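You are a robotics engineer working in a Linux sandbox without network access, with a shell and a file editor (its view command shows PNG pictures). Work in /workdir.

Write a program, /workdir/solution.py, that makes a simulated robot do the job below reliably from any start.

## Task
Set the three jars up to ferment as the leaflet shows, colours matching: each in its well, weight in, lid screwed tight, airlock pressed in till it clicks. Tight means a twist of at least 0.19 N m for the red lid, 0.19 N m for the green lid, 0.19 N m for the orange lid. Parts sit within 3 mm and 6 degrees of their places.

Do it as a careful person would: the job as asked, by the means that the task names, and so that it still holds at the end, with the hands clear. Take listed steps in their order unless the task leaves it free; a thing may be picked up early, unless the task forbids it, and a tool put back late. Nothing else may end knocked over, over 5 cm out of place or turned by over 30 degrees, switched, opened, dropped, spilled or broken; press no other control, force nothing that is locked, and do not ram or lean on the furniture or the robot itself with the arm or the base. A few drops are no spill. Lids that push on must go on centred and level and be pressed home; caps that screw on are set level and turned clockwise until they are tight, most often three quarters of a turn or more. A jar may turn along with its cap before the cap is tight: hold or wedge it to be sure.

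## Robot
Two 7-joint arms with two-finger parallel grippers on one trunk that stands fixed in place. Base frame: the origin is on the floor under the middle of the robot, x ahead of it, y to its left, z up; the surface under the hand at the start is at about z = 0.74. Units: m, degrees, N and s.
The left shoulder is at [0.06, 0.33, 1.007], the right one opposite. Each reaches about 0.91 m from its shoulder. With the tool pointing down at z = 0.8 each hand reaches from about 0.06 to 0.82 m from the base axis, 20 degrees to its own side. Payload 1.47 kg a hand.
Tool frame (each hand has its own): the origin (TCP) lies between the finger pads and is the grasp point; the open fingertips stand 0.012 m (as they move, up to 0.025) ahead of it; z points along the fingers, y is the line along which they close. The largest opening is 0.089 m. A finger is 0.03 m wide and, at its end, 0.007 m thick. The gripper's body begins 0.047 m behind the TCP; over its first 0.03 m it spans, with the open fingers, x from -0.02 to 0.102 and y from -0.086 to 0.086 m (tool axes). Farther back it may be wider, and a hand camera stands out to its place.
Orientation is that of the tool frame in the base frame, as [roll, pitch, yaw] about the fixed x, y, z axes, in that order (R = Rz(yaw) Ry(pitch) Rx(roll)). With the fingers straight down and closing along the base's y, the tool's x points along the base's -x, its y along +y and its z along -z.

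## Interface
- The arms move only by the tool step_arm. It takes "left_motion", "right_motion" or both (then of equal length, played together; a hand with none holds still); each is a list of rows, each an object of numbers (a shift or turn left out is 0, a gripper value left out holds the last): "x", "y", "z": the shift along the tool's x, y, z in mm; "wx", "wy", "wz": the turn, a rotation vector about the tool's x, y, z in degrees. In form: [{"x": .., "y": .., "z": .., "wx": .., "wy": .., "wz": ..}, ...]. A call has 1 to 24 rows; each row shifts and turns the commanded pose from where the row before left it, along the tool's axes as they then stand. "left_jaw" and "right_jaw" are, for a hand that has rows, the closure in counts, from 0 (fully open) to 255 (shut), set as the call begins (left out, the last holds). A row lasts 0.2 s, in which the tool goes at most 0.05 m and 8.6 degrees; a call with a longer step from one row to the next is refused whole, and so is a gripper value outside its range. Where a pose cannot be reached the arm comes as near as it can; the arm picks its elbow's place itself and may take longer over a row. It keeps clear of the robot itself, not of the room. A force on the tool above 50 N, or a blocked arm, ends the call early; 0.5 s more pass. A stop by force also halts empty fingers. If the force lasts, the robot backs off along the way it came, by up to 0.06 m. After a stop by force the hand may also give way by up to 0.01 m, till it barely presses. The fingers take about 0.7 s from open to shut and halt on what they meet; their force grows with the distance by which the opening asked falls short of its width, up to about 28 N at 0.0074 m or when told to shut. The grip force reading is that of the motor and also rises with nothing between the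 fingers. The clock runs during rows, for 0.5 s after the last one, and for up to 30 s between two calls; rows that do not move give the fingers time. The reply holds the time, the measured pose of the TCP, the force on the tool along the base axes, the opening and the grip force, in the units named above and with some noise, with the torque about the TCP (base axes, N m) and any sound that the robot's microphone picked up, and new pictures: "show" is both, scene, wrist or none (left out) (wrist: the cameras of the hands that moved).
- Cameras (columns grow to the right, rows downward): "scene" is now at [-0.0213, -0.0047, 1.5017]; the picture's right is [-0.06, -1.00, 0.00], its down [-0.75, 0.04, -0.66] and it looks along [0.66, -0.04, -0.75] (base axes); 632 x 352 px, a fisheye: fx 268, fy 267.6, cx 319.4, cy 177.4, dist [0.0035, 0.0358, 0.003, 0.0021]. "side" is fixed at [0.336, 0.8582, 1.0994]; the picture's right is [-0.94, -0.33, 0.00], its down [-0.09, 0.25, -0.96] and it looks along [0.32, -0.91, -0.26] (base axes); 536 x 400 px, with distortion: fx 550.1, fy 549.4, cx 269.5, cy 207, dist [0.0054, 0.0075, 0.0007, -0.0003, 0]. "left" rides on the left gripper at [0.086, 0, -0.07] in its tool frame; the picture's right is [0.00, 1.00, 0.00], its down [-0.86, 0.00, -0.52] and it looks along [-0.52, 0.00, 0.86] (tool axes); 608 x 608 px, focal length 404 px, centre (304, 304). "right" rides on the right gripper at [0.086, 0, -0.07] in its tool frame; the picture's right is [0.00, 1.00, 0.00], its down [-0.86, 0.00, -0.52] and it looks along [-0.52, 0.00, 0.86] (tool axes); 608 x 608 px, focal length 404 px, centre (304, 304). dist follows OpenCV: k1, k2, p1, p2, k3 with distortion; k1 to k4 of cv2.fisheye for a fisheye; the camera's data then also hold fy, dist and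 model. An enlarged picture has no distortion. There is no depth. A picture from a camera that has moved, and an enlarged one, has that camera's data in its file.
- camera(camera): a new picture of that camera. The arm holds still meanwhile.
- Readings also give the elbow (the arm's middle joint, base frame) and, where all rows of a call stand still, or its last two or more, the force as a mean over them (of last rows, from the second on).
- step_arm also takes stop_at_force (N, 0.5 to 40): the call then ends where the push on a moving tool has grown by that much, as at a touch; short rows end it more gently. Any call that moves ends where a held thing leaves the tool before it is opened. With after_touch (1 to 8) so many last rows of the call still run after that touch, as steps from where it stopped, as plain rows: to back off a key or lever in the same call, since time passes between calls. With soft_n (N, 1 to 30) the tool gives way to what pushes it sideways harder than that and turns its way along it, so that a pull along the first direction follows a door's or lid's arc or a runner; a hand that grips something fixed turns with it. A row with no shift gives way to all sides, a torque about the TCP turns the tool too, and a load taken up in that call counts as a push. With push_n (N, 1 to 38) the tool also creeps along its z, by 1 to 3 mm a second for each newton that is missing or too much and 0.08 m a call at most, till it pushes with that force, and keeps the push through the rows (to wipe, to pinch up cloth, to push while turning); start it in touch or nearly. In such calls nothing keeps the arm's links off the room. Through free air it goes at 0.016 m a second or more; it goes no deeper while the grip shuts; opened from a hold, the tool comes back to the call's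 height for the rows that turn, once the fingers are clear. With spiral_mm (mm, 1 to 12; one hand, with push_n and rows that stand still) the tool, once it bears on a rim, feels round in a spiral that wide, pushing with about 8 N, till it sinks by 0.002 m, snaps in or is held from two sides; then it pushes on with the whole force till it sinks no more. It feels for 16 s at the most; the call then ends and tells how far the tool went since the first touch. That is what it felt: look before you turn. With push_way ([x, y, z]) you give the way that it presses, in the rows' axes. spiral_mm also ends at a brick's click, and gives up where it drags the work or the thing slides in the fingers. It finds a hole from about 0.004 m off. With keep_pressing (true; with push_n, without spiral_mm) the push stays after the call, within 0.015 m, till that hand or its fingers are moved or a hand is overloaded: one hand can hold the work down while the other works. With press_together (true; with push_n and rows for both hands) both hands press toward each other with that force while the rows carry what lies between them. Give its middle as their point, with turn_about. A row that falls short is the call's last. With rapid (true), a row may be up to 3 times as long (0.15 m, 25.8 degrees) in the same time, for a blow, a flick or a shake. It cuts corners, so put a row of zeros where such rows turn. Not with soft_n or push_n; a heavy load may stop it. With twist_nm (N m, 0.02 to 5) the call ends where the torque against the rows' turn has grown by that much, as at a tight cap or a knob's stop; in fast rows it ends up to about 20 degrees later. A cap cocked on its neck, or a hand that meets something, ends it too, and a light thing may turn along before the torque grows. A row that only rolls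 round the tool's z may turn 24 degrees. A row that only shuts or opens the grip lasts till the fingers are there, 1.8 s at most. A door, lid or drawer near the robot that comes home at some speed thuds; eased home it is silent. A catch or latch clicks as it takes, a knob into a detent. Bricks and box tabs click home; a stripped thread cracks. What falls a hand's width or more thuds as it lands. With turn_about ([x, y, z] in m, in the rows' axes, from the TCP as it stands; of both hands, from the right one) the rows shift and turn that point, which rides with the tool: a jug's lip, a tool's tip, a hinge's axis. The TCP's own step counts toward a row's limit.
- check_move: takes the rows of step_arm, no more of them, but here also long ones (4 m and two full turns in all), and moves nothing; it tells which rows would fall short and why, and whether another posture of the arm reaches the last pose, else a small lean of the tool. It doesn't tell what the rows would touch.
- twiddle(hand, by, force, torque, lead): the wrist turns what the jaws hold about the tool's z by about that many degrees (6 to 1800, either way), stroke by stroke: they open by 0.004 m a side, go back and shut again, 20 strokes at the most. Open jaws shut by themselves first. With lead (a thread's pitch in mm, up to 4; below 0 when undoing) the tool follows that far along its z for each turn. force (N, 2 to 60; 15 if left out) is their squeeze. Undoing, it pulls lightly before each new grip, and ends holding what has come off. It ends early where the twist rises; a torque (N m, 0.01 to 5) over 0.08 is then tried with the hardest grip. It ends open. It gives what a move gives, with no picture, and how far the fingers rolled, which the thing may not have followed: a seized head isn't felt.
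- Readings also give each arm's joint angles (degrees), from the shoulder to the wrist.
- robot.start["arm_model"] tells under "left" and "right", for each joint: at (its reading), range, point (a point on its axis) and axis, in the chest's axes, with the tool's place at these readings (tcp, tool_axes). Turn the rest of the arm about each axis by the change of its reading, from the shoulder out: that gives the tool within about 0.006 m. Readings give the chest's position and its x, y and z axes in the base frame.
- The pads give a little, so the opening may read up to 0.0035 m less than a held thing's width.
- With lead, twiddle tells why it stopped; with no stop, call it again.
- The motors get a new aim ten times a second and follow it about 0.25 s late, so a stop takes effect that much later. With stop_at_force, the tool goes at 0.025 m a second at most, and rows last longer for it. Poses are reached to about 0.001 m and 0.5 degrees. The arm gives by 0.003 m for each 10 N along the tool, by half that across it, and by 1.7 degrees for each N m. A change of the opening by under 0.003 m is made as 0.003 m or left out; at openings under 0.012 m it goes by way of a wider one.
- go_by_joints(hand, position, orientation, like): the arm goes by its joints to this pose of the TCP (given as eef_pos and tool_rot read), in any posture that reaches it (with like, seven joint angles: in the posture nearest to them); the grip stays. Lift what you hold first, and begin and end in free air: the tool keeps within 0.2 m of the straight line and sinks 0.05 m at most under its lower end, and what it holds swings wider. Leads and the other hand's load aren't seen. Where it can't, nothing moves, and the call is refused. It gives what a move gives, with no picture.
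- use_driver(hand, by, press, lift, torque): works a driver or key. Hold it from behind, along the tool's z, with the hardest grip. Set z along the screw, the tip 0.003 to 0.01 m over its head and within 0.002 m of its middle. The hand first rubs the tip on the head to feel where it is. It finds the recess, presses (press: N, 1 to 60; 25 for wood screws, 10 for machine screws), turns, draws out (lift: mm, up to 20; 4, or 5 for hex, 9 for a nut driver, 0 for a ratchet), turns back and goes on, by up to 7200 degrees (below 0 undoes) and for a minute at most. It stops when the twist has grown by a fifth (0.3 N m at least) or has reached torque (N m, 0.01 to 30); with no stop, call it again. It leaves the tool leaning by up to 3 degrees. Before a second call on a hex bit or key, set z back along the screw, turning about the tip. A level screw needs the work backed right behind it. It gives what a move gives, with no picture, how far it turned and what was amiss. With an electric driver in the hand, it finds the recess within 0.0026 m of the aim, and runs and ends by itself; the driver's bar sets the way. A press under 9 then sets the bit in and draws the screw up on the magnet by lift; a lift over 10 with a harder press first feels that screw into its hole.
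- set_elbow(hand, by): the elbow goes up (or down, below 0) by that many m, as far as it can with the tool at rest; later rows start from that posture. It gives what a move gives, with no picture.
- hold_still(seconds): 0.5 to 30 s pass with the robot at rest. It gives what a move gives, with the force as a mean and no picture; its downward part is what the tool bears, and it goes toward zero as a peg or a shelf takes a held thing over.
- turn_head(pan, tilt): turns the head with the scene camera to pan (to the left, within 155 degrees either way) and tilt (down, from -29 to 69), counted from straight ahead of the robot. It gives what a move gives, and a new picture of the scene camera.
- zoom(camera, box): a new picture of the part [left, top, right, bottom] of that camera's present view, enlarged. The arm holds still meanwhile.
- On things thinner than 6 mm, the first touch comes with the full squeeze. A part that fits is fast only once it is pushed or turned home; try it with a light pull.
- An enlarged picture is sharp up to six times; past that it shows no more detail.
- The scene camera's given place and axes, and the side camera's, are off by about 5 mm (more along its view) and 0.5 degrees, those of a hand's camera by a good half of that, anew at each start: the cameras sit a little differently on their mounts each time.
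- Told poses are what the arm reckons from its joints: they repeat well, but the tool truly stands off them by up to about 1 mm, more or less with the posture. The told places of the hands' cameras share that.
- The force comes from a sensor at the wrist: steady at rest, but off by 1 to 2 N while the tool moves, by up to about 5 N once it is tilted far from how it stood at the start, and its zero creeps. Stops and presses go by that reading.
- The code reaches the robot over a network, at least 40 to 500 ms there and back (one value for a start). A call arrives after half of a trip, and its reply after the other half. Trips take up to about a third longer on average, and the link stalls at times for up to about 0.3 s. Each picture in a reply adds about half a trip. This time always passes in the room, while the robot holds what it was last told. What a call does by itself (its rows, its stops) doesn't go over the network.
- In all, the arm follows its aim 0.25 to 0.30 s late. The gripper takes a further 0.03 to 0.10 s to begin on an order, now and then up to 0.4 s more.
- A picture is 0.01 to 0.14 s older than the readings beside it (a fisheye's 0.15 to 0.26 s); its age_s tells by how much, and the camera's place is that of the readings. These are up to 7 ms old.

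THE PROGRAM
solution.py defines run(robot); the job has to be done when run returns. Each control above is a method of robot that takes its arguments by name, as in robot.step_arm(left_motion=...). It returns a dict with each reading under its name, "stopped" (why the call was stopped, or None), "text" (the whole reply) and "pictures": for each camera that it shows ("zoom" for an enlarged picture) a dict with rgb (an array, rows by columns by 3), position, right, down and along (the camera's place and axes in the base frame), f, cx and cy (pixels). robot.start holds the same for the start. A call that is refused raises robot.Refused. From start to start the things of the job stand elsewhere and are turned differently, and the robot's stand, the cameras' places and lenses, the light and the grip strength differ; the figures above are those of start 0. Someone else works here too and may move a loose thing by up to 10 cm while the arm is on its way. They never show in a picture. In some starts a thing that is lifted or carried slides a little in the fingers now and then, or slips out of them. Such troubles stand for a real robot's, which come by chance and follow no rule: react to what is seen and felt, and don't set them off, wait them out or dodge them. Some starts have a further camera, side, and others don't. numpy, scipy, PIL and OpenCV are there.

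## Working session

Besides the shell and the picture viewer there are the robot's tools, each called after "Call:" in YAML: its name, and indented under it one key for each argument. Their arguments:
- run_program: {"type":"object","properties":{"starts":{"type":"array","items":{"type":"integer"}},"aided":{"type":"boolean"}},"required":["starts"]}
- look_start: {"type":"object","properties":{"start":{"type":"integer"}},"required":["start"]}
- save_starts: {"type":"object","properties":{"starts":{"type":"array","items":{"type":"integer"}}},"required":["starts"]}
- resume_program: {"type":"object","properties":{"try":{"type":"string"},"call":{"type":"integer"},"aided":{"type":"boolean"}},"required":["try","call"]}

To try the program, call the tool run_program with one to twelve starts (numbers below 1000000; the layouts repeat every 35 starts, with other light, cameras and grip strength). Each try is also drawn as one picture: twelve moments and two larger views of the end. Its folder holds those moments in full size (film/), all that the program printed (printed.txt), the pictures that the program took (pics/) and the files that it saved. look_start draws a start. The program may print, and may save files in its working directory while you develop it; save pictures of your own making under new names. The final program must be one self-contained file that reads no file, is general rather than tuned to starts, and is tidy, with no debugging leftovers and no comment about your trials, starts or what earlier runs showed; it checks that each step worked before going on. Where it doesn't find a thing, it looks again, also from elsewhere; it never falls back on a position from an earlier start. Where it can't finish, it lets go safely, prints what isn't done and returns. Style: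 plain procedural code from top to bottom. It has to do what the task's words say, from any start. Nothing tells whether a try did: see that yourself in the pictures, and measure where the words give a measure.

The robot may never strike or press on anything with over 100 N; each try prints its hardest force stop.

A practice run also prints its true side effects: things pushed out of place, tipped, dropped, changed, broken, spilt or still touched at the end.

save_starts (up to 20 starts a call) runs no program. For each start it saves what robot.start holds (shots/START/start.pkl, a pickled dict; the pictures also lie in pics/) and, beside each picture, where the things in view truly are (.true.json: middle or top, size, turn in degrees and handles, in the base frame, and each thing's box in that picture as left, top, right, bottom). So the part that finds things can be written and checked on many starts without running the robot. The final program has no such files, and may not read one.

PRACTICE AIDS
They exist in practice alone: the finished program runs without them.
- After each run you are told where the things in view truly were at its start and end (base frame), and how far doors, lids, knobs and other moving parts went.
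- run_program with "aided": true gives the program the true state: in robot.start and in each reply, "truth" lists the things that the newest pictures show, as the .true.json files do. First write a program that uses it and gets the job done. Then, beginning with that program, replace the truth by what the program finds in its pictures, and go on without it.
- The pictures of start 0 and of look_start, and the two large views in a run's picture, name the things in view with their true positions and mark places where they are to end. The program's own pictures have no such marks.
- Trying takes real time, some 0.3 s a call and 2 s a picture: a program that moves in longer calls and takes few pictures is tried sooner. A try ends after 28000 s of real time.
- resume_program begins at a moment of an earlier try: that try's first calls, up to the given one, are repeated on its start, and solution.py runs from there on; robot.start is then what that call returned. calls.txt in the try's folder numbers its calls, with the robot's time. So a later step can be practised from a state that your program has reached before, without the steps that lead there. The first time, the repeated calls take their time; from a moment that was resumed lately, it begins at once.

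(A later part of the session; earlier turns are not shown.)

```bash
cd /workdir; cat dev/p5_steps.py
```

```text
# ------------------------------------------------------------------------------------- the steps

# Each step is a look, which tells whether the part is as it should be, and the work that gets it there.
ATTEMPTS = 8
# The twist that a lid is given, well over the 0.19 N m that it needs, and the push that keeps its jar from turning along.
TWIST, HOLD_DOWN = 0.27, 15.0
# How far the aim of a pushing hand is shifted along x, y and z for each N that is amiss.
GIVE = np.array([0.0003, 0.0003, 0.0005])
LID_DOWN = RIM - 0.012


def jar_of(thing):
    return state["things"]["jar", thing["colour"]]


def sight_jar(picture, jar):
    """Tells whether the open jar stands in its well, and notes just where."""
    mouth = refind(picture, dict(jar, kind="mouth", foot=at(well_of(jar), TABLE + WELL_FLOOR), axis=UP), 0.02)
    if mouth["score"] < 0.4 or mouth["support"] < SURE or abs(mouth["foot"][2] - TABLE - WELL_FLOOR) > 0.005:
        return False
    jar.update(foot=levelled(picture, mouth, TABLE + WELL_FLOOR)["foot"], axis=UP, lost=False)
    return True


def jar_is_set(jar):
    picture = overlook(worker(jar), well_of(jar))
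    if sight_jar(picture, jar):
        return True
    ring = refind(picture, state["wells"][jar["colour"]], 0.012)
    if ring["support"] > 0.8:
        state["wells"][jar["colour"]].update(levelled(picture, ring, TABLE + BOARD_TOP))
    return False


def set_jar(jar):
    hand, floor = fetch(jar), TABLE + WELL_FLOOR
    seat(hand, jar, well_of(jar), TABLE + BOARD_TOP + 0.008, (floor - 0.004, floor + 0.016), 0.002, 4.0)
    release(hand, FULL_GAP)


def weight_is_in(weight):
    jar = jar_of(weight)
    picture = overlook(worker(weight), jar["foot"])
    if not sight_jar(picture, jar):
        raise Trouble("its jar is not seen in its well")
    pose = refind(picture, dict(weight, foot=jar["foot"] + VEG_TOP * UP, axis=UP), 0.008)
    weight["there"] = pose["score"] > 0.65 and pose["support"] > LIKELY
    if weight["there"]:
        weight.update(foot=levelled(picture, pose, jar["foot"][2] + VEG_TOP)["foot"], axis=UP, lost=False)
    return weight["there"] and apart(weight["foot"], jar["foot"]) < 0.0016


def knob_depth(lean):
    """The lowest height of the TCP at which the fingers can open inside a jar's mouth."""
    return RIM + 0.0045 + 0.015 * math.sin(math.radians(lean))


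def centre_weight(hand, weight, jar):
    """Shifts a weight inside its jar, by closing the fingers on its knob along the way that it has to go."""
    off = weight["foot"] - jar["foot"]
    radial, lean = bearing(hand, jar["foot"]), needed_lean(weight)
    heading = radial + (math.degrees(math.atan2(off[1], off[0])) - radial) % 180 - 90
    tip, depth = fingertip(KNOB_WIDTH), knob_depth(lean)
    centre = jar["foot"] - attitude(heading, lean) @ tip
    go_over(hand, at(centre + 0.5 * off, ceiling()), heading, lean, gap=0.019)
    if lower(hand, depth, TCP, 3, step=0.003) > depth + 0.003:
        raise Trouble("the fingers met something")
    set_gap(hand, 0.0)
    move(hand, at(centre, depth), free=False)
    release(hand, 0.019)


def put_weight_in(weight):
    jar = jar_of(weight)
    if weight["there"]:
        return centre_weight(worker(weight), weight, jar)
    hand = fetch(weight)
    foot, axis = weight["held"]
    home = max(jar["foot"][2] + VEG_TOP + 0.0005, knob_depth(righting_lean(axis)) + foot @ axis)
    seat(hand, weight, jar["foot"], RIM + 0.006, (home, home + 0.005), 0.001)
    release(hand, 0.019)


def sight_lid(picture, lid):
    """Tells whether the lid is on its jar, and notes how it sits."""
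    poses = [dict(lid, foot=at(jar_of(lid)["foot"], z), axis=UP) for z in (LID_DOWN, LID_DOWN + 0.006, RIM)]
    pose = search([picture], poses, grid(0.025, 0.001))
    if pose["score"] < 0.55:
        return False
    lid.update(fit([picture], pose, across(UP)), lost=False)
    return lid["support"] > LIKELY


def lid_is_tight(lid):
    jar = jar_of(lid)
    picture = overlook(worker(lid), jar["foot"])
    lid["there"] = sight_lid(picture, lid)
    if not lid["there"] and not sight_jar(picture, jar):
        raise Trouble("its jar is not seen in its well")
    return lid["there"] and lid.get("twisted", False) and lid["foot"][2] < LID_DOWN + 0.003 and upright(lid)


def regrip(hand, point, place, heading):
    """Lets go of the lid and takes it anew at this heading. Gives the force and twist that are read with no load."""
    set_gap(hand, 0.074)
    move(hand, place, heading, point=point, turn=8.4)
    call("hold_still", seconds=0.8)
    zero = load(hand, point)
    if abs(set_gap(hand, 0.0) - 2 * LID_RADIUS) > 0.004:
        raise Trouble("the fingers did not close on it")
    return zero


def load(hand, point=TCP):
    """The force on the tool, and as a fourth value the twist about the upright line through a point of it."""
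    force = reading(hand, "contact_force")
    torque = reading(hand, "wrist_torque") - np.cross(measured(hand)[1] @ point, force)
    return np.append(force, torque[2])


def tighten(hand, point, place):
    """Presses the jar into its well, so that it holds, and turns the lid on in small steps. Tells whether it got tight."""
    zero = regrip(hand, point, place, bearing(hand, place) + 25)
    move(hand, place - 0.01 * UP, point=point, step=0.003, free=False)
    twists, tight = [], False
    while not tight and len(twists) < 16:
        give = GIVE * ((load(hand, point) - zero)[:3] - HOLD_DOWN * UP)
        goal = np.clip(place_of(hand, point) + give, place - [0.008, 0.008, 0.02], place + 0.008)
        move(hand, goal, state[hand]["heading"] - 3.5, point=point, turn=2.0, free=False)
        twists.append((load(hand, point) - zero)[3])
        tight = sum(twists[-2:]) / 2 >= TWIST
    move(hand, place, state[hand]["heading"] + 0.5, point=point, step=0.003, free=False)
    return tight or np.median(twists[-7:]) >= TWIST - 0.03


def screw_on(hand, lid, place):
    """Turns the lid clockwise in strokes, pressing lightly, until it stops and can be tightened."""
    point, radial = STANDING["lid"][0], bearing(hand, place)
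    for _ in range(12):
        regrip(hand, point, place, radial + 45)
        move(hand, place - 0.0035 * UP, point=point, step=0.002, free=False)
        stopped = move(hand, place - 0.0045 * UP, radial - 45, point=point, free=False, twist_nm=0.1)["stopped"]
        move(hand, place, point=point, free=False)
        if stopped and tighten(hand, point, place):
            lid["twisted"] = True
            return
    raise Trouble("it does not get tight")


def screw_lid_on(lid):
    hand, jar = worker(lid), jar_of(lid)
    lid["twisted"] = False
    if lid["there"] and upright(lid) and lid["foot"][2] < RIM - 0.004:
        place, lean = lid["foot"], needed_lean(lid)
        heading = bearing(hand, place) + 45
        go_over(hand, at(place - attitude(heading, lean) @ STANDING["lid"][0], ceiling()), heading, lean, gap=0.074)
        if lower(hand, LID_DOWN, STANDING["lid"][0], 6) > LID_DOWN + 0.003:
            raise Trouble("the fingers met something")
    else:
        fetch(lid, lid["there"])
        place = place_of(hand, seat(hand, lid, jar["foot"], RIM + 0.005, (LID_DOWN + 0.001, RIM - 0.0035), 0.0012))
        lid.update(as_held(hand, lid))
        state["held"] = None
    screw_on(hand, lid, at(place, LID_DOWN))
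    release(hand, 0.080)


def airlock_is_home(airlock):
    lid = state["things"]["lid", airlock["colour"]]
    state["top"] = LID_DOWN + 0.012 + AIRLOCK_HEIGHT
    picture = overlook(worker(airlock), lid["foot"])
    hole = project(picture, lid["foot"] + LID_HEIGHT * UP + grid(0.006, 0.001))
    airlock["there"] = sample(picture["shows"][airlock["colour"]], hole[None]).mean() > 0.7
    if airlock["there"]:
        airlock.update(foot=lid["foot"] + 0.004 * UP, axis=UP, lost=False)
    elif sight_lid(picture, lid):
        lid.update(levelled(picture, lid, LID_DOWN))
    else:
        raise Trouble("its lid is not seen on the jar")
    return airlock["there"] and airlock.get("clicked", False)


def press_till_click(hand, most):
    """Presses straight down in small steps, up to so many N. Tells whether it clicked."""
    call("hold_still", seconds=0.5)
    zero, force, clicked, floor = load(hand), np.zeros(3), False, place_of(hand)[2] - 0.05
    while not clicked and force[2] < most and place_of(hand)[2] > floor:
        reply = move(hand, place_of(hand) + at(GIVE * force, -0.002), step=0.0015, free=False)
        clicked = any(sound in reply["text"].partition("heard:")[2] for sound in ("snap", "click"))
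        force = (load(hand) - zero)[:3]
    move(hand, measured(hand)[0], step=0.004, free=False)
    return clicked


def press_airlock_in(airlock):
    hand, lid = worker(airlock), state["things"]["lid", airlock["colour"]]
    if airlock["there"]:
        heading, lean = bearing(hand, lid["foot"]), least_lean(hand, at(lid["foot"], ceiling()))
        corner, cap = fingertip(0.0) - [0.015 * min(1.0, lean / 3), 0.0, 0.0], airlock["foot"] + AIRLOCK_HEIGHT * UP
        go_over(hand, at(cap - attitude(heading, lean) @ corner, ceiling()), heading, lean, gap=0.0)
        lower(hand, cap[2] - 0.008, corner, 3, step=0.002)
        airlock["clicked"] = press_till_click(hand, 42.0)
        return release(hand, 0.0)
    fetch(airlock)
    seat(hand, airlock, lid["foot"], LID_DOWN + LID_HEIGHT + 0.005, (LID_DOWN + 0.007, LID_DOWN + 0.012), 0.0015, 7.0)
    airlock["clicked"] = press_till_click(hand, 22.0)
    release(hand, airlock["grip"]["opening"])


STEPS = (
    ("jar", ("orange", "green", "red"), jar_is_set, set_jar, "is not in its well"),
    ("weight", ("red", "green", "orange"), weight_is_in, put_weight_in, "is not in its jar"),
    ("lid", ("red", "green", "orange"), lid_is_tight, screw_lid_on, "is not screwed tight"),
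    ("airlock", ("red", "green", "orange"), airlock_is_home, press_airlock_in, "is not pressed in"),
)


def complete(thing, is_done, work):
    """Looks and works in turn until the part is as it should be."""
    for attempt in range(ATTEMPTS + 1):
        try:
            if is_done(thing):
                thing["placed"] = True
                return
            if attempt < ATTEMPTS:
                work(thing)
        except Trouble as trouble:
            print(f"The {thing['colour']} {thing['kind']}: {trouble}.")
            recover()
    raise Trouble(f"the {thing['colour']} {thing['kind']} could not be placed")


def run(robot):
    state.update(robot=robot, reading=robot.start, hand="left", held=None, top=RIM + 0.008, table={}, fixtures=[])
    state["head shift"], state["mount"] = np.zeros(3), {hand: np.zeros(6) for hand in SIDE}
    state["wells"] = {colour: new_thing("well", colour) for colour in COLOURS}
    state["things"] = {(kind, colour): new_thing(kind, colour)
                       for kind in ("lid", "airlock", "weight", "jar") for colour in COLOURS[::-1]}
    try:
        for hand in ("right", "left"):
            swing_to(hand, parking(hand), bearing(hand, parking(hand)), 0.0)
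        survey()
        for hand in ("right", "left"):
            calibrate(hand)
        stand = [thing["foot"] for thing in known() if thing["kind"] == "airlock"]
        state["fixtures"] += [(x, y, 0.045, TABLE + BOARD_TOP) for x, y, _ in stand]
        for kind, colours, is_done, work, _ in STEPS:
            for colour in colours:
                complete(state["things"][kind, colour], is_done, work)
    except Trouble as trouble:
        print(f"Stopping: {trouble}.")
    for hand in SIDE:
        try:
            park(hand)
        except Trouble as trouble:
            print(f"The {hand} hand could not be parked: {trouble}.")
    left = [f"the {colour} {kind} {fault}" for kind, colours, _, _, fault in STEPS for colour in colours
            if not state["things"][kind, colour]["placed"]]
    print("Not done: " + "; ".join(left) + "." if left else "All three jars are set up.")
```

```bash
cd /workdir; cat dev/p2_vision.py
```

```text
# ---------------------------------------------------------------------------------------- seeing

# A thing is a dict of kind, colour, foot and axis. Its shape is a list of convex turned parts:
# (radius, height above the foot) pairs, and the look of that part, with {} for the thing's colour.
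RING = [(0.0429, 0.0)], "{}"
BAND = [(0.032, 0.074), (0.032, 0.081)], "{} jar"
GLASS = [(0.0309, 0.005), (0.0309, 0.087), (0.0266, 0.108)], "grey"
DISC = [(0.0194, 0.0), (0.02055, 0.0012), (0.02055, 0.0088), (0.0194, 0.010)], "glass"
SKIRT = [(0.03025, 0.0), (0.03025, 0.0158)], "{}"
GROMMET = [(0.0104, 0.016), (0.0104, 0.020)], "dark"
CAP = [(0.0165, 0.075), (0.0165, 0.081), (0.0145, 0.083)], "{}"
SHAPE = {
    "well": [RING, ([(0.036, 0.0002)], None)],
    "jar": [([(0.026, 0.004), (0.026, 0.068)], "{} jar"), BAND],
    "mouth": [GLASS, ([(0.024, 0.070)], None)],
    "weight": [DISC, ([(0.007, 0.010), (0.007, 0.022)], "glass")],
    "lid": [SKIRT, GROMMET],
    "airlock": [CAP, ([(0.014, 0.038), (0.014, 0.075)], "white"), ([(0.008, 0.016), (0.008, 0.038)], "white"),
                ([(0.0045, 0.0), (0.0045, 0.016)], "white")],
}
EDGES = {"well": [RING], "jar": [BAND], "mouth": [GLASS], "weight": [DISC], "lid": [SKIRT, GROMMET], "airlock": [CAP]}
OUTLINE_POINTS = 90
# The tilts at which a thing comes to rest, each with the height of its foot above the table.
RESTS = {
    "well": [(0, BOARD_TOP)],
    "jar": [(0, 0.0), (90, JAR_RADIUS)],
    "weight": [(0, 0.0), (90, 0.021), (139, 0.021), (180, 0.022)],
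    "lid": [(0, 0.0), (90, LID_RADIUS), (180, 0.020)],
    "airlock": [(0, AIRLOCK_FOOT), (88, 0.014)],
}


def ramp(values, low, high):
    return np.clip((values - low) / (high - low), 0.0, 1.0)


def develop(taken, camera):
    """Adds to a picture how much each pixel has of each look, judged against the colour of the table."""
    picture = {key: np.array(taken[key], float) for key in ("position", "right", "down", "along", "f", "cx", "cy")}
    smooth = cv2.GaussianBlur(taken["rgb"].astype(np.float32), (0, 0), 0.8)
    if camera not in state["table"]:
        lit = smooth[smooth[..., 1] > 0.6 * np.median(smooth[..., 1])]
        blue = np.log((lit[:, 2] + 6) / (lit[:, 0] + 6))
        state["table"][camera] = np.median(lit[abs(blue - np.percentile(blue, 80)) < 0.12], 0)
    r, g, b = np.moveaxis(np.log((smooth + 6) / (state["table"][camera] + 6)), -1, 0)
    light, warm, yellow = g, r - g, g - b
    picture["hue"] = smooth / state["table"][camera] @ np.array([[0, 1, 0], [0.3, -1, 1], [0, 0, -1]], np.float32)
    picture["shows"] = {
        "red": ramp(warm - yellow, 0.35, 0.75),
        "green": ramp(yellow - 1.5 * warm, 0.4, 0.8),
        "orange": ramp(np.minimum(warm, yellow + 0.05), 0.53, 0.66),
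        "red jar": ramp(warm - yellow, 0.05, 0.25),
        "green jar": ramp(yellow, 0.18, 0.3) * ramp(yellow - warm, 0.02, 0.12) * ramp(warm, 0.37, 0.27),
        "orange jar": ramp(np.minimum(warm, 1.6 * yellow), 0.35, 0.65),
        "glass": ramp(yellow - warm, 0.04, 0.10) * ramp(yellow, 0.38, 0.28) * ramp(light, -0.65, -0.4),
        "grey": ramp(light, -0.1, -0.35) * ramp(warm, 0.5, 0.35) * ramp(yellow, 0.45, 0.3),
        "white": ramp(light, 0.0, 0.2) * ramp(warm, 0.03, 0.08) * ramp(warm + yellow, 0.75, 0.55),
        "dark": ramp(np.maximum(r, g), -0.15, -0.6),
    }
    return picture


def remounted(picture, mount):
    """The picture with its camera shifted and turned, in the camera's own axes."""
    axes = np.stack([picture["right"], picture["down"], picture["along"]], 1)
    right, down, along = (axes @ Rotation.from_rotvec(mount[3:]).as_matrix()).T
    return dict(picture, position=picture["position"] + axes @ mount[:3], right=right, down=down, along=along)


def project(picture, points):
    ray = points - picture["position"]
    flat = np.stack([ray @ picture["right"], ray @ picture["down"]], -1) / np.maximum(ray @ picture["along"], 0.02)[..., None]
    return flat * picture["f"] + [picture["cx"], picture["cy"]]


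def in_view(picture, pixels, margin):
    return ((pixels > margin) & (pixels < np.array(picture["hue"].shape[1::-1]) - margin)).all(-1)


def sample(image, pixels):
    return cv2.remap(image, (pixels - 0.5).astype(np.float32), None, cv2.INTER_LINEAR)


def across(axis):
    """Two unit vectors square to the axis and to each other."""
    first = np.cross(axis, [0.6, 0.8, 0.01] if abs(axis[2]) > 0.5 else UP)
    first /= np.linalg.norm(first)
    return np.array([first, np.cross(axis, first)])


def surface(thing, profile, count=72):
    angles = np.arange(count) * 2 * np.pi / count
    outward = np.stack([np.cos(angles), np.sin(angles)], 1) @ across(thing["axis"])
    return np.concatenate([thing["foot"] + height * thing["axis"] + radius * outward for radius, height in profile])


def middle(thing):
    """The middle of a thing's main part."""
    return thing["foot"] + thing["axis"] * np.mean([height for _, height in SHAPE[thing["kind"]][0][0]])


def upright(thing):
    return thing["axis"][2] > math.cos(math.radians(5))


def rings(thing):
    """The thing's outer shape as (radius, height) pairs."""
    if thing["kind"] == "jar":
        return [(JAR_RADIUS, 0.0), (JAR_RADIUS, 0.044), (JAR_RADIUS, 0.087), (0.027, JAR_HEIGHT)]
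    return [ring for profile, _ in SHAPE[thing["kind"]] for ring in profile]


def hull(thing):
    return surface(thing, rings(thing), 16)


def likeness(picture, thing, shifts):
    """How well the picture shows the thing, from 0 to 1, at each of these shifts of its place."""
    centre = project(picture, middle(thing))
    spots = project(picture, middle(thing) + shifts)
    if not in_view(picture, spots, -40).any():
        return np.zeros(len(shifts))
    pieces = []
    for part in SHAPE[thing["kind"]]:
        points, look = surface(thing, part[0], 24), part[1] and part[1].format(thing["colour"])
        staves = [points[[k, (k + 1) % 24, 24 + k, 24 + (k + 1) % 24]] for k in range(24)] if part is BAND else [points]
        pieces += [(points.mean(0) @ (picture["position"] - middle(thing)), project(picture, stave) - centre, look) for stave in staves]
    looks = list(dict.fromkeys([None] + [look for _, _, look in pieces]))
    size = max(np.abs(corners).max() for _, corners, _ in pieces)
    scale = min(1.0, 40 / size)
    border = int(size * scale / 6) + 2
    half = int(size * scale) + border + 1
    drawing = np.zeros((2 * half + 1, 2 * half + 1), np.uint8)
    for _, corners, look in sorted(pieces, key=lambda piece: piece[0]):
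        cv2.fillConvexPoly(drawing, cv2.convexHull(np.round((corners * scale + half) * 16).astype(np.int32)), looks.index(look), shift=4)
    spots = np.clip(spots, -200, 850) * scale
    corner = spots.min(0) - half - 1
    window = np.array([[scale, 0, scale / 2 - corner[0]], [0, scale, scale / 2 - corner[1]]])
    extent = tuple(int(v) for v in spots.max(0) - corner + half + 3)
    answers = []
    for number, look in enumerate(looks):
        inside = (drawing == number).astype(np.float32)
        if look and inside.sum() > 0.04 * np.count_nonzero(drawing):
            around = cv2.dilate(inside, cv2.getStructuringElement(cv2.MORPH_ELLIPSE, (2 * border + 1,) * 2)) - inside
            seen = cv2.warpAffine(picture["shows"][look], window, extent)
            answers.append(cv2.matchTemplate(seen, inside / inside.sum() - around / around.sum(), cv2.TM_CCORR))
    return sample(np.mean(answers[:1] + answers, 0), (spots - corner - half + 0.5)[:, None])[:, 0]


def grid(half, step, axes=np.eye(3)[:2]):
    line = np.arange(-round(half / step), round(half / step) + 1) * step
    return np.stack(np.meshgrid(*[line] * len(axes)), -1).reshape(-1, len(axes)) @ axes


def search(pictures, poses, shifts):
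    """The pose, with one of the shifts, that the pictures show best. It comes with its score."""
    best = None
    for pose in poses:
        scores = np.mean([likeness(picture, pose, shifts) for picture in pictures], 0) * (1.0 if upright(pose) else 0.85)
        if best is None or scores.max() > best["score"]:
            best = dict(pose, foot=pose["foot"] + shifts[scores.argmax()], score=float(scores.max()))
    return best


def posed(thing, place, axis):
    """The thing with the middle of its main part at this place."""
    thing = dict(thing, axis=axis)
    return dict(thing, foot=thing["foot"] + place - middle(thing))


def seen_at(picture, pixel, z):
    """The point at this height that a pixel shows."""
    ray = picture["along"] + (pixel - [picture["cx"], picture["cy"]]) / picture["f"] @ [picture["right"], picture["down"]]
    return picture["position"] + ray * (z - picture["position"][2]) / ray[2]


def resting_poses(thing, picture, pixel, rests, floor=TABLE, step=20):
    """The thing in each of these rests and in every direction, at this spot of the picture."""
    poses = []
    for tilt, height in rests:
        for heading in range(0, 360, step) if tilt % 180 else [0]:
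            axis = UP * math.cos(math.radians(tilt)) + way(heading) * math.sin(math.radians(tilt))
            z = middle(dict(thing, foot=UP * (floor + height), axis=axis))[2]
            poses.append(posed(thing, seen_at(picture, pixel, z), axis))
    return poses


def on_table(point):
    return 0.33 < point[0] < 0.95 and abs(point[1]) < 0.66


def pixels_per_metre(picture):
    return picture["f"] / (picture["position"][2] - TABLE)


def papers(picture):
    """The outlines of the large white patches."""
    outlines = cv2.findContours((picture["shows"]["white"] > 0.5).astype(np.uint8), cv2.RETR_EXTERNAL, cv2.CHAIN_APPROX_NONE)[0]
    return [outline for outline in outlines if cv2.contourArea(outline) > (0.07 * pixels_per_metre(picture)) ** 2]


def covered(picture, outlines, margin):
    """A mask of the outlines' hulls, widened by so many m on the table."""
    mask = np.zeros(picture["hue"].shape[:2], np.float32)
    for outline in outlines:
        corners = cv2.convexHull(outline.astype(np.int32))
        cv2.fillConvexPoly(mask, corners, 1.0)
        cv2.polylines(mask, [corners], True, 1.0, 1 + int(2 * margin * pixels_per_metre(picture)))
    return mask


def sightings(picture, thing, others):
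    """The places where the picture shows something like the thing, other than known things and the leaflet's drawings."""
    known = covered(picture, [project(picture, hull(other)) for other in others], 0.0)
    paper = covered(picture, papers(picture), 0.006)
    reach, found = int(0.02 * pixels_per_metre(picture)), []
    crowd = cv2.GaussianBlur(picture["shows"][SHAPE[thing["kind"]][0][1].format(thing["colour"])] * (1 - known), (0, 0), reach / 2)
    peaks = (crowd > 0.06) & (crowd >= cv2.dilate(crowd, np.ones((2 * reach + 1,) * 2, np.uint8)))
    for pixel, rest in itertools.product(cv2.connectedComponentsWithStats(peaks.astype(np.uint8))[3][1:], RESTS[thing["kind"]]):
        poses = resting_poses(thing, picture, pixel, [rest])
        if not on_table(poses[0]["foot"]):
            continue
        pose = search([picture], poses, grid(0.048 if thing["kind"] == "well" else 0.03, 0.002))
        if pose["score"] > 0.25:
            pose = search([picture], resting_poses(thing, picture, project(picture, middle(pose)), [rest]), grid(0.012, 0.001))
            spots = project(picture, np.array([[middle(pose), at(pose["foot"], TABLE + 0.01)]]))
            if pose["score"] > 0.35 and sample(known, spots)[0, 0] + sample(paper, spots)[0, 1] < 0.5:
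                found.append(pose)
    return found


def find_edges(picture, thing, part, reach):
    """Pairs points of a part's outline with the edges that lie within so many pixels across it."""
    points = surface(thing, part[0])
    corners = cv2.convexHull(project(picture, points).astype(np.float32), returnPoints=False)[:, 0]
    loop = points[np.append(corners, corners[0])]
    run = np.append(0, np.cumsum(np.linalg.norm(np.diff(project(picture, loop), axis=0), axis=1)))
    points = np.stack([np.interp(np.arange(OUTLINE_POINTS) * run[-1] / OUTLINE_POINTS, run, column) for column in loop.T], 1)
    pixels = project(picture, points)
    normals = (np.roll(pixels, -1, 0) - np.roll(pixels, 1, 0)) @ [[0, -1], [1, 0]]
    normals /= np.linalg.norm(normals, axis=1, keepdims=True)
    steps = np.arange(-reach - 3, reach + 3.1, 0.5)
    lines = pixels[:, None] + steps[:, None] * normals[:, None]
    hues, own = sample(picture["hue"], lines), sample(picture["shows"][part[1].format(thing["colour"])], lines)
    change = np.linalg.norm(hues[:, 7:-3] - hues[:, 3:-7], axis=2)
    ends = own[:, :-10] - own[:, 10:]
    rows = np.arange(OUTLINE_POINTS)
    best = 1 + (change * (0.1 + np.maximum(ends, 0)))[:, 1:-1].argmax(1)
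    for _ in range(2):
        best = np.clip(best + np.argmax([change[rows, best + k] for k in (-1, 0, 1)], 0) - 1, 1, change.shape[1] - 2)
    before, peak, after = (change[rows, best + k] for k in (-1, 0, 1))
    fine = 0.5 * (before - after) / np.minimum(before + after - 2 * peak, -1e-6)
    edges = pixels + (steps[best + 5] + 0.5 * np.clip(fine, -1, 1))[:, None] * normals
    clear = in_view(picture, pixels, reach + 4) & (peak > 0.025) & (peak >= np.maximum(before, after)) & (ends[rows, best] > 0.15)
    return points[clear], normals[clear], edges[clear]


def fit(pictures, thing, turns=(), reaches=(10, 5, 2)):
    """Shifts and turns the thing till its outline lies on the pictures' edges. Support is the share of it that does."""
    turns = 30 * np.reshape(turns, (-1, 3))
    for reach in reaches:
        pairs = [(picture, *find_edges(picture, thing, part, reach)) for picture in pictures for part in EDGES[thing["kind"]]]
        if sum(len(points) for _, points, _, _ in pairs) < 12:
            return dict(thing, support=0.0)
        centre = middle(thing)

        def misses(change):
            return np.concatenate([
                ((project(picture, points + change[:3] + np.cross(change[3:] @ turns, points - centre)) - edges) * normals).sum(1)
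                for picture, points, normals, edges in pairs])

        solved = least_squares(misses, np.zeros(3 + len(turns)), loss="cauchy", f_scale=reach / 6, x_scale=0.001)
        thing = posed(thing, centre + solved.x[:3], Rotation.from_rotvec(solved.x[3:] @ turns).apply(thing["axis"]))
    return dict(thing, support=np.count_nonzero(abs(solved.fun) < 0.8) / OUTLINE_POINTS / len(pairs))


def refind(picture, thing, spread, turns=()):
    """The thing as the picture shows it, within so many m of where it is thought to be."""
    return fit([picture], search([picture], [thing], grid(spread, 0.001)), turns)


def levelled(picture, thing, z):
    """The thing moved along the line of sight till its foot is at this height."""
    place = seen_at(picture, project(picture, middle(thing)), middle(thing)[2] + z - thing["foot"][2])
    return posed(thing, place, thing["axis"])


def afloat(thing):
    """How far the thing's lowest point is from a surface that could bear it."""
    floors = np.array([0.0, BOARD_TOP, {"jar": WELL_FLOOR, "airlock": AIRLOCK_FOOT}.get(thing["kind"], 0.0)])
    return np.abs(hull(thing)[:, 2].min() - TABLE - floors).min()


def study(pictures, thing):
    """Works out from two views how a thing lies that is not plainly upright."""
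    pixel, found = project(pictures[0], middle(thing)), []
    for floor in (TABLE, TABLE + BOARD_TOP):
        for rest in RESTS[thing["kind"]]:
            pose = search(pictures, resting_poses(thing, pictures[0], pixel, [rest], floor, 10), grid(0.012, 0.001))
            found.append((pose["score"], pose))
            for turns, doubt in (((), 0.0), (across(pose["axis"]), 0.04)):
                fitted = search(pictures, [fit(pictures, pose, turns, (12, 8, 5, 2))], np.zeros((1, 3)))
                found.append((fitted["score"] + 0.3 * fitted["support"] - doubt - 20 * max(afloat(fitted) - 0.003, 0), fitted))
    return max(found, key=lambda pair: pair[0])[1]
```

```bash
cd /workdir; cat dev/p3_finding.py; cat dev/tail.py; cat dev/h.sh; cat dev/logger.py; cat dev/build.sh
```

```text
# --------------------------------------------------------------------------------------- finding

HEAD_TILES = ([145, 110, 335, 255], [305, 110, 495, 255])
# The support from which a fit is believed: of a thing that is partly hidden, and of one in plain view.
LIKELY, SURE = 0.4, 0.6


def new_thing(kind, colour):
    return {"kind": kind, "colour": colour, "foot": np.zeros(3), "axis": UP, "lost": True, "placed": False,
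            "missed": [], "tried": []}


def known(but=None):
    return [thing for thing in state["things"].values() if not thing["lost"] and thing is not but]


def well_of(thing):
    return state["wells"][thing["colour"]]["foot"]


def ceiling():
    """The height at which the TCP of an empty hand passes over everything."""
    return max([state["top"]] + [hull(thing)[:, 2].max() for thing in known(state["held"])]) + 0.042


def parking(hand):
    return np.array([0.42, 0.60 * SIDE[hand], 1.0])


def fly(hand, tcp, heading, lean, **options):
    """Takes an empty hand over everything to a place, drawing it in on the way where its reach requires that."""
    aim, height = state[hand], ceiling()
    start = np.array([*aim["position"][:2], max(aim["position"][2], height), aim["heading"], aim["lean"]])
    end = np.array([*tcp[:2], max(tcp[2], height), heading, lean])
    via = (start + end) / 2
    if not way_in_reach(hand, start, end):
        for _ in range(5):
            via[:3] -= 0.04 * way(bearing(hand, via))
            if way_in_reach(hand, start, via, end):
                break
        travel(hand, via[:3], via[3], via[4], height, **options)
    travel(hand, tcp, heading, lean, height, **options)


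def park(hand):
    if np.linalg.norm(place_of(hand) - parking(hand)) > 0.02:
        fly(hand, parking(hand), bearing(hand, parking(hand)), 0.0, step=0.045)


def go_over(hand, tcp, heading, lean, **options):
    """Makes this hand the working one, with the other out of the way, and takes it to a place."""
    park(OTHER[hand])
    state["hand"] = hand
    fly(hand, tcp, heading, lean, **options)


def photograph(hand):
    return remounted(develop(call("camera", camera=hand)["pictures"][hand], hand), state["mount"][hand])


def look_at(hand, place, aside=0.0):
    """A picture of a place and of a good 0.1 m around it."""
    heading = bearing(hand, place)
    tcp = at(SHOULDER[hand], ceiling()) + min(apart(SHOULDER[hand], place), 0.78) * way(heading) + aside * way(heading + 90)
    go_over(hand, tcp, bearing(hand, tcp), max(15.0, least_lean(hand, tcp)), gap=FULL_GAP)
    return photograph(hand)


def overlook(hand, place):
    """A picture from straight above a place."""
    camera, heading = at(place, ceiling() + 0.088), bearing(hand, place)
    lean = max(12.0, least_lean(hand, camera - attitude(heading, 12.0) @ CAMERA))
    go_over(hand, camera - attitude(heading, lean) @ CAMERA, heading, lean)
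    return photograph(hand)


def outlooks():
    """Sets of pictures that cover the table, each from other places: from the head, then from the hands."""
    for pan in (0, 30, -30):
        for hand in SIDE:
            park(hand)
        call("turn_head", pan=pan, tilt=48)
        tiles = [develop(call("zoom", camera="scene", box=box)["pictures"]["zoom"], "scene") for box in HEAD_TILES]
        yield [dict(tile, position=tile["position"] + state["head shift"]) for tile in tiles]
    for hand in SIDE:
        yield [look_at(hand, (x, y * SIDE[hand])) for x, y in ((0.5, 0.45), (0.78, 0.45), (0.78, 0.12), (0.5, 0.12))]


def credit(pose):
    """A sighting's score, less where it was sought in vain before, and for a jar on the board, whose wood is alike."""
    misses = sum(apart(middle(pose), place) < 0.04 for place in pose["missed"])
    on_board = pose["kind"] == "jar" and any(apart(middle(pose), well["foot"]) < 0.08 for well in state["wells"].values())
    return pose["score"] * 0.6 ** misses * (0.7 if on_board else 1.0)


def notice(pictures, thing, within=math.inf, least=0.3):
    """Takes the best sighting, within so many m of where the thing was, for its pose. Tells whether there is one."""
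    found = [pose for picture in pictures for pose in sightings(picture, thing, known(thing))
             if credit(pose) > least and apart(middle(pose), middle(thing)) < within]
    if found:
        thing.update(max(found, key=credit), lost=False)
    return bool(found)


def leaflet_discs(picture):
    """Upright cylinders that hold the leaflet, which leans back from its lower edge."""
    mask = covered(picture, papers(picture), 0.0)
    edge = [seen_at(picture, np.array([column, np.flatnonzero(mask[:, column])[-1]]), TABLE)
            for column in np.flatnonzero(mask.any(0))[::20]]
    return [(x + back, y, 0.02, TABLE + 1.4 * back) for x, y, _ in edge if x > 0.78 for back in (0.03, 0.07, 0.11, 0.15)]


def survey():
    """Finds the wells, then the parts, the plainest kinds first so that they are not taken for others."""
    wells = state["wells"].values()
    for number, pictures in enumerate(outlooks()):
        if number == 0:
            state["fixtures"] = [disc for picture in pictures for disc in leaflet_discs(picture)]
        for thing in [*wells, *state["things"].values()]:
            if thing["lost"]:
                notice(pictures, thing)
        if not any(thing["lost"] for thing in [*wells, *state["things"].values()]):
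            break
    if any(well["lost"] for well in wells):
        raise Trouble("the wells are nowhere to be seen")
    weights = sorted((state["things"]["weight", colour] for colour in COLOURS), key=lambda weight: apart(weight["foot"], SHOULDER["right"]))
    for weight, colour in zip(weights, COLOURS[::-1]):
        state["things"]["weight", colour] = dict(weight, colour=colour)


def calibrate(hand):
    """Works out from several views of the wells' rings where they are and how the hand's camera sits on its mount."""
    wells = [state["wells"][colour] for colour in COLOURS]
    centre = at(wells[1]["foot"], 0.97) + [-0.075, 0.03 * SIDE[hand], 0.0]
    seen = []
    for aside, turn, lean in ((0.12, 0, 15), (0, -120, 0), (0, 0, 0), (0, 120, 0)):
        go_over(hand, centre + [0.0, aside * SIDE[hand], 0.0], bearing(hand, centre) + turn, lean, turn=8.4)
        picture = photograph(hand)
        found = [refind(picture, well, 0.035) for well in wells]
        seen += [(picture, k, project(picture, ring["foot"])) for k, ring in enumerate(found) if ring["support"] > SURE]
    if len(seen) < 6:
        raise Trouble("the wells are not seen well enough")

    def centres(guess):
        return [at(guess[6:], TABLE + BOARD_TOP) + k * WELL_PITCH * way(guess[8]) for k in (-1, 0, 1)]

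    def misses(guess):
        return np.concatenate([project(remounted(picture, guess[:6]), centres(guess)[k]) - pixel for picture, k, pixel in seen])

    x, y, _ = wells[2]["foot"] - wells[0]["foot"]
    first = [0, 0, 0, 0, 0, 0, *wells[1]["foot"][:2], math.degrees(math.atan2(y, x))]
    solved = least_squares(misses, first, x_scale=[0.001] * 3 + [0.005] * 3 + [0.001, 0.001, 1], loss="soft_l1", f_scale=0.5).x
    state["mount"][hand] = solved[:6]
    shift = centres(solved)[1] - wells[1]["foot"]
    state["head shift"] = state["head shift"] + shift
    state["fixtures"] = [(x + shift[0], y + shift[1], radius, top) for x, y, radius, top in state["fixtures"]]
    for thing in known():
        thing["foot"] = thing["foot"] + shift
    for well, place in zip(wells, centres(solved)):
        well["foot"] = place


def keep_track(picture, but):
    """Brings the places of the other loose things in the picture up to date."""
    for thing in known(but):
        if not thing["placed"] and in_view(picture, project(picture, middle(thing)), 40):
            pose = search([picture], [thing], grid(0.02, 0.001))
            if pose["score"] > 0.45:
                thing.update(pose)
            else:
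                notice([picture], thing, 0.13, 0.5)


def locate(hand, thing):
    """Looks at the thing from near by, from two more sides unless it plainly stands upright. Tells whether it is there."""
    picture = look_at(hand, middle(thing))
    if notice([picture], thing, 0.16):
        keep_track(picture, thing)
        pose = fit([picture], thing)
        plain = pose["support"] > (LIKELY if thing["kind"] == "jar" else SURE)
        if plain and upright(thing) and abs(pose["foot"][2] - thing["foot"][2]) < 0.008:
            thing.update(levelled(picture, pose, thing["foot"][2]))
            return True
        pose = study([look_at(hand, middle(thing), aside) for aside in (0.05, -0.05)], thing)
        if pose["score"] > 0.35:
            thing.update(pose)
            return True
    thing["missed"].append(middle(thing))
    thing["lost"] = True
    return False


def find(thing):
    """Looks for the thing where it was last, and then all over the table."""
    if not thing["lost"] and locate(taker(thing), thing):
        return
    for pictures in outlooks():
        for _ in range(2):
            if notice(pictures, thing) and locate(taker(thing), thing):
                return
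    raise Trouble("it is nowhere to be seen")


JN={'red':'beet jar','green':'bean jar','orange':'carrot jar'}
import copy, time
def tstr(thing):
    T=state['robot'].truth
    if not T: return ''
    k=thing['kind']; name={'jar':JN[thing['colour']],'mouth':JN[thing['colour']],'weight':'glass weight'}.get(k) or f"{thing['colour']} {k}"
    c=sorted([t for t in T if t['name']==name],key=lambda t:apart(t['centre'],thing['foot']))
    if not c: return 'TRUE unseen'
    H={'jar':0.108,'mouth':0.108,'weight':0.022,'lid':0.020,'airlock':0.083}[k]
    return f"err {np.round((thing['foot']+thing['axis']*H/2-c[0]['centre'])*1000,1)} true tilt {c[0]['tilt']} z {c[0]['foot_top_z'][0]}"
def dstr(t):
    return f"{t['colour']} {t['kind']} {np.round(t['foot'],4)} tilt {math.degrees(math.acos(min(1,t['axis'][2]))):.1f} sc {t.get('score',0):.2f} sup {t.get('support',0):.2f} "+(tstr(t) if t['kind']!='well' else '')
def hook(name,after=None,before=None):
    f=globals()[name]
    def g(*a,**k):
        if before: before(*a,**k)
        r=f(*a,**k)
        if after: after(r,*a,**k)
        return r
    globals()[name]=g
def keep(r,hand):
    PICS.append(dict(n=state['robot'].n,hand=hand,mount=state['mount'][hand].copy(),table=state['table'][hand],truth=state['robot'].truth,things=copy.deepcopy(state['things']),wells=copy.deepcopy(state['wells']),reading={k:v for k,v in state['reading'].items() if k.startswith(hand)}))
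    log('  PIC',state['robot'].n,hand)
hook('photograph',keep)
hook('survey',lambda r:[log('# survey',dstr(t),'LOST'*t['lost']) for t in [*state['wells'].values(),*state['things'].values()]])
hook('calibrate',lambda r,h:(log('# mount',h,np.round(state['mount'][h]*1000,1),'shift',state['head shift'],[w['foot'] for w in state['wells'].values()]),logtruth('board') if state['robot'].truth else 0))
hook('locate',lambda r,h,t:log('# locate',h,r,dstr(t)))
hook('study',lambda r,p,t:log('# study',dstr(r),r['axis']))
hook('pick',lambda r,t,g:log('# picked',dstr(t)),lambda t,g:log('# grip',t['colour'],t['kind'],g['hand'],'off %.0f lean %.0f cost %.0f'%(g['heading']-bearing(g['hand'],g['tcp']),g['lean'],g['cost']),'direct' if g['direct'] else 'RELAY'))
_fit=fit; SUP=[]
def fit(*a,**k):
    r=_fit(*a,**k); SUP.append(r['support']); return r
hook('inspect',lambda r,h,t:log('# inspect',np.round(r[0]*1000,1),'lean %.1f best %.2f'%(r[1],max(SUP)),tstr(as_held(h,t))),lambda h,t:SUP.clear())
hook('put_down',lambda r,h,t:log('# put down',dstr(t)))
hook('recover',None,lambda:log('# RECOVER'))
hook('tighten',lambda r,*a:log('# tighten',r,np.round((np.array(TW[2::2])-TW[0])[:,3],2).tolist(),'F',np.round((TW[-1]-TW[0])[:3],1)),lambda *a:TW.clear())
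TW=[]
hook('load',lambda r,*a:TW.append(r))
hook('press_till_click',lambda r,*a:log('# click',r,np.round((TW[-1]-TW[0])[:3],1),len(TW)),lambda *a:TW.clear())
hook('refind',lambda r,p,t,*a:log('  refind',dstr(r)) if t['kind']!='well' else 0)
def _look(f):
    def g(t):
        r=f(t); log('# LOOK',f.__name__,r,dstr(t) if r or t.get('there') else t['colour']); return r
    return g
STEPS=tuple((k,c,_look(a),b,e) for k,c,a,b,e in STEPS)
_print=print
def print(*a):
    _print(*a); log('# PRINT',*a)
_run=run
def run(robot):
    t0=time.time()
    try: _run(Proxy(robot))
    except Exception as e:
        import traceback; _print('CRASH',repr(e)[:300],[(f.name,f.lineno) for f in traceback.extract_tb(e.__traceback__)][-6:])
    finally:
        pickle.dump(PICS,open('pics.pkl','wb')); _print('calls',state['robot'].n,'t',state['reading']['t'],'real %.0f cpu %.0f'%(time.time()-t0,time.process_time()))
#!/bin/bash
# headline log of a run
grep -E '^#' /workdir/runs/$1/log.txt | grep -vE "${2:-XXXX}" | sed -E 's/([ \[-])0\./\1./g; s/ +/ /g; s/^# //; s/true tilt/tt/' | cut -c1-${3:-150}


# ---- development only
import pickle, os
np.set_printoptions(precision=4,suppress=True,linewidth=200)
LOGF=open('log.txt','w'); PICS=[]
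def log(*a): LOGF.write(' '.join(map(str,a))+'\n'); LOGF.flush()
class Proxy:
    def __init__(s,r): s.r=r; s.start=r.start; s.Refused=r.Refused; s.n=0; s.truth=r.start.get('truth')
    def __getattr__(s,name):
        def f(**kw):
            s.n+=1
            try: r=getattr(s.r,name)(**kw)
            except Exception as e: log(s.n,name,'REFUSED',e); raise
            if r.get('truth'): s.truth=r['truth']
            h=kw.get('hand') or ('left' if 'left_motion' in kw else 'right' if 'right_motion' in kw else None)
            ex=[l[:260].replace("the commanded pose now lies on the row's line, as far along as the tool got",'') for l in r['text'].split('\n') if not l.startswith(('left_','right_','chest','head','t:','stops so far')) and 'joints allow' not in l and 'times; it has' not in l]
            j=lambda v:' '.join(map(str,v))
            if h and h+'_eef_pos' in r: log(s.n,r['t'],h[0],j(r[h+'_eef_pos']),'|',j(r[h+'_tool_rot']),'F',j(r[h+'_contact_force']),'T',j(r[h+'_wrist_torque']),'g',r[h+'_finger_gap'],'q',j(int(x) for x in r[h+'_joint angles']),*ex)
            elif name!='camera': log(s.n,name,*ex)
            return r
        return f
def true(name,near=None):
    c=[t for t in state['robot'].truth if t['name']==name]
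    if near is not None: c.sort(key=lambda t:apart(t['centre'],near))
    return c[0]
def logtruth(*names):
    for t in state['robot'].truth:
        if any(n in t['name'] for n in names): log('   TRUE',t['name'],t['centre'],t['yaw'],t['tilt'],t['foot_top_z'])
#!/bin/bash
cd /workdir/dev
cat p1_motion.py p2_vision.py p3_finding.py p4_handling.py p5_steps.py > final.py
if [ "$1" = final ]; then cp final.py ../solution.py; else cat final.py logger.py tail.py $@ > ../solution.py; fi
python3 -m py_compile ../solution.py && wc -l ../solution.py
```

```bash
cd /workdir; ls runs | tail -20; dev/h.sh 015_start0 | cut -c1-220 | tail -70
```

```text
010_start0
010_start13
010_start6
011_start0
011_start16
011_start6
012_start1
012_start2
012_start4
012_start7
013_start0
013_start2
013_start5
014_start2
015_start0
015_start10
015_start16
015_start17
015_start5
015_start9
LOOK jar_is_set True orange jar [ .709 -.1651 .748 ] tilt .0 sc .55 sup .41 err [ . -2.1 . ] tt 0 z .748
LOOK jar_is_set False green
locate left True green jar [.7299 .3359 .74 ] tilt .0 sc .70 sup .44 err [-.1 -1.1 . ] tt 0 z .74
grip green jar left off -1 lean 15 cost 0 direct
PRINT The green jar: it is no longer there.
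RECOVER
LOOK jar_is_set False green
locate left True green jar [.6841 .3103 .74 ] tilt .0 sc .74 sup .56 err [ .1 -.7 -. ] tt 0 z .74
grip green jar left off -28 lean 15 cost 3 direct
picked green jar [.6838 .3095 .74 ] tilt .0 sc .74 sup .56 err [ .8 -1.5 -. ] tt 0 z .74
inspect [-20.8 1.1 77. ] lean 14.8 best .56 err [-. -1.9 -.1] tt 0 z .79
inspect [-20.7 2.7 75.5] lean 15.2 best .54 err [ . -1.6 -.9] tt 0 z .791
LOOK jar_is_set True green jar [ .7067 -.0606 .748 ] tilt .0 sc .74 sup .56 err [-.3 -1.6 . ] tt 0 z .748
LOOK jar_is_set False red
locate left True red jar [.8322 .2612 .74 ] tilt .0 sc .70 sup .74 err [ .2 -.8 . ] tt 0 z .74
grip red jar left off 5 lean 20 cost 2 direct
picked red jar [.832 .2612 .74 ] tilt .0 sc .70 sup .74 err [-. -.8 . ] tt 0 z .74
PRINT The red jar: it slipped out of the fingers.
RECOVER
LOOK jar_is_set False red
locate left True red jar [.8425 .2539 .74 ] tilt .0 sc .69 sup .74 err [ .5 -1.1 . ] tt 0 z .74
grip red jar left off 6 lean 25 cost 4 direct
picked red jar [.8427 .254 .74 ] tilt .0 sc .69 sup .74 err [ .7 -. . ] tt 0 z .74
inspect [-33.2 1. 71.6] lean 24.9 best .59 err [ .5 -1.2 -.3] tt 0 z .789
inspect [-33.2 1. 71.6] lean 24.9 best .48 err [ 1.1 -.3 -.5] tt 0 z .79
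LOOK jar_is_set True red jar [.7059 .045 .748 ] tilt .0 sc .69 sup .74 err [-.1 -2. . ] tt 0 z .748
LOOK weight_is_in False red
locate left True red weight [.6071 .2289 .74 ] tilt .0 sc .90 sup .98 err [ .1 -1.1 . ] tt 0 z .74
grip red weight left off -5 lean 3 cost 0 direct
picked red weight [.6073 .2286 .74 ] tilt .0 sc .90 sup .98 err [ .3 -.4 . ] tt 0 z .74
inspect [-.7 1.4 41.6] lean 2.7 best .73 err [-.1 -1.1 . ] tt 0 z .789
inspect [-.7 1.4 41.6] lean 2.7 best .60 err [ .1 -2.3 -.2] tt 1 z .866
LOOK weight_is_in True red weight [.7059 .0446 .818 ] tilt .0 sc .90 sup .98 err [-.1 -2.4 . ] tt 0 z .818
LOOK weight_is_in False green
locate right True green weight [.4418 .2546 .74 ] tilt .0 sc .89 sup 1.00 err [-.2 .6 . ] tt 0 z .74
grip green weight right off 3 lean 2 cost 0 direct
picked green weight [.4416 .2543 .74 ] tilt .0 sc .89 sup 1.00 err [-.4 .3 . ] tt 0 z .74
inspect [-1.6 .2 40.5] lean 2.1 best .78 err [-.4 -.3 -.5] tt 0 z .79
inspect [-1.6 .2 40.5] lean 2.1 best .53 err [-.4 .1 .9] tt 0 z .865
LOOK weight_is_in True green weight [ .7073 -.0588 .818 ] tilt .0 sc .89 sup 1.00 err [-.7 1.2 . ] tt 0 z .818
LOOK weight_is_in False orange
locate right True orange weight [.6071 .0576 .74 ] tilt .0 sc .91 sup 1.00 err [ .1 -.4 . ] tt 0 z .74
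grip orange weight right off 145 lean 0 cost 25 direct
picked orange weight [.6068 .0583 .74 ] tilt .0 sc .91 sup 1.00 err [-.2 .3 . ] tt 0 z .74
inspect [ .8 .9 41.1] lean -2.2 best .80 err [-.6 1.3 1.6] tt 0 z .799
inspect [-.7 1.4 42.9] lean -.8 best .76 err [-1.1 -.1 -. ] tt 0 z .864
LOOK weight_is_in False orange weight [ .7077 -.1618 .818 ] tilt .0 sc .91 sup 1.00 err [-.3 -.8 . ] tt 0 z .818
PRINT The orange weight: the fingers met something.
RECOVER
LOOK weight_is_in False orange weight [ .7067 -.161 .818 ] tilt .0 sc .91 sup 1.00 err [-.3 -. . ] tt 0 z .818
PRINT The orange weight: the fingers met something.
RECOVER
LOOK weight_is_in False orange weight [ .7062 -.1611 .818 ] tilt .0 sc .91 sup 1.00 err [ .2 -.1 . ] tt 0 z .818
PRINT The orange weight: the fingers met something.
RECOVER
LOOK weight_is_in False orange weight [ .7065 -.1617 .818 ] tilt .0 sc .91 sup 1.00 err [-.5 -.7 . ] tt 0 z .818
PRINT The orange weight: the fingers met something.
RECOVER
LOOK weight_is_in False orange weight [ .7067 -.1618 .818 ] tilt .0 sc .91 sup 1.00 err [-.3 .2 . ] tt 0 z .818
PRINT The orange weight: the fingers met something.
RECOVER
LOOK weight_is_in False orange weight [ .7069 -.1617 .818 ] tilt .0 sc .91 sup 1.00 err [-.1 .3 . ] tt 0 z .818
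PRINT The orange weight: the fingers met something.
RECOVER
LOOK weight_is_in False orange weight [ .7062 -.1616 .818 ] tilt .0 sc .91 sup 1.00 err [-.8 -.6 . ] tt 0 z .818
PRINT The orange weight: the fingers met something.
RECOVER
LOOK weight_is_in False orange weight [ .7064 -.1614 .818 ] tilt .0 sc .91 sup 1.00 err [-.6 -.4 . ] tt 0 z .818
PRINT Stopping: the orange weight could not be placed.
PRINT Not done: the orange weight is not in its jar; the red lid is not screwed tight; the green lid is not screwed tight; the orange lid is not screw
```

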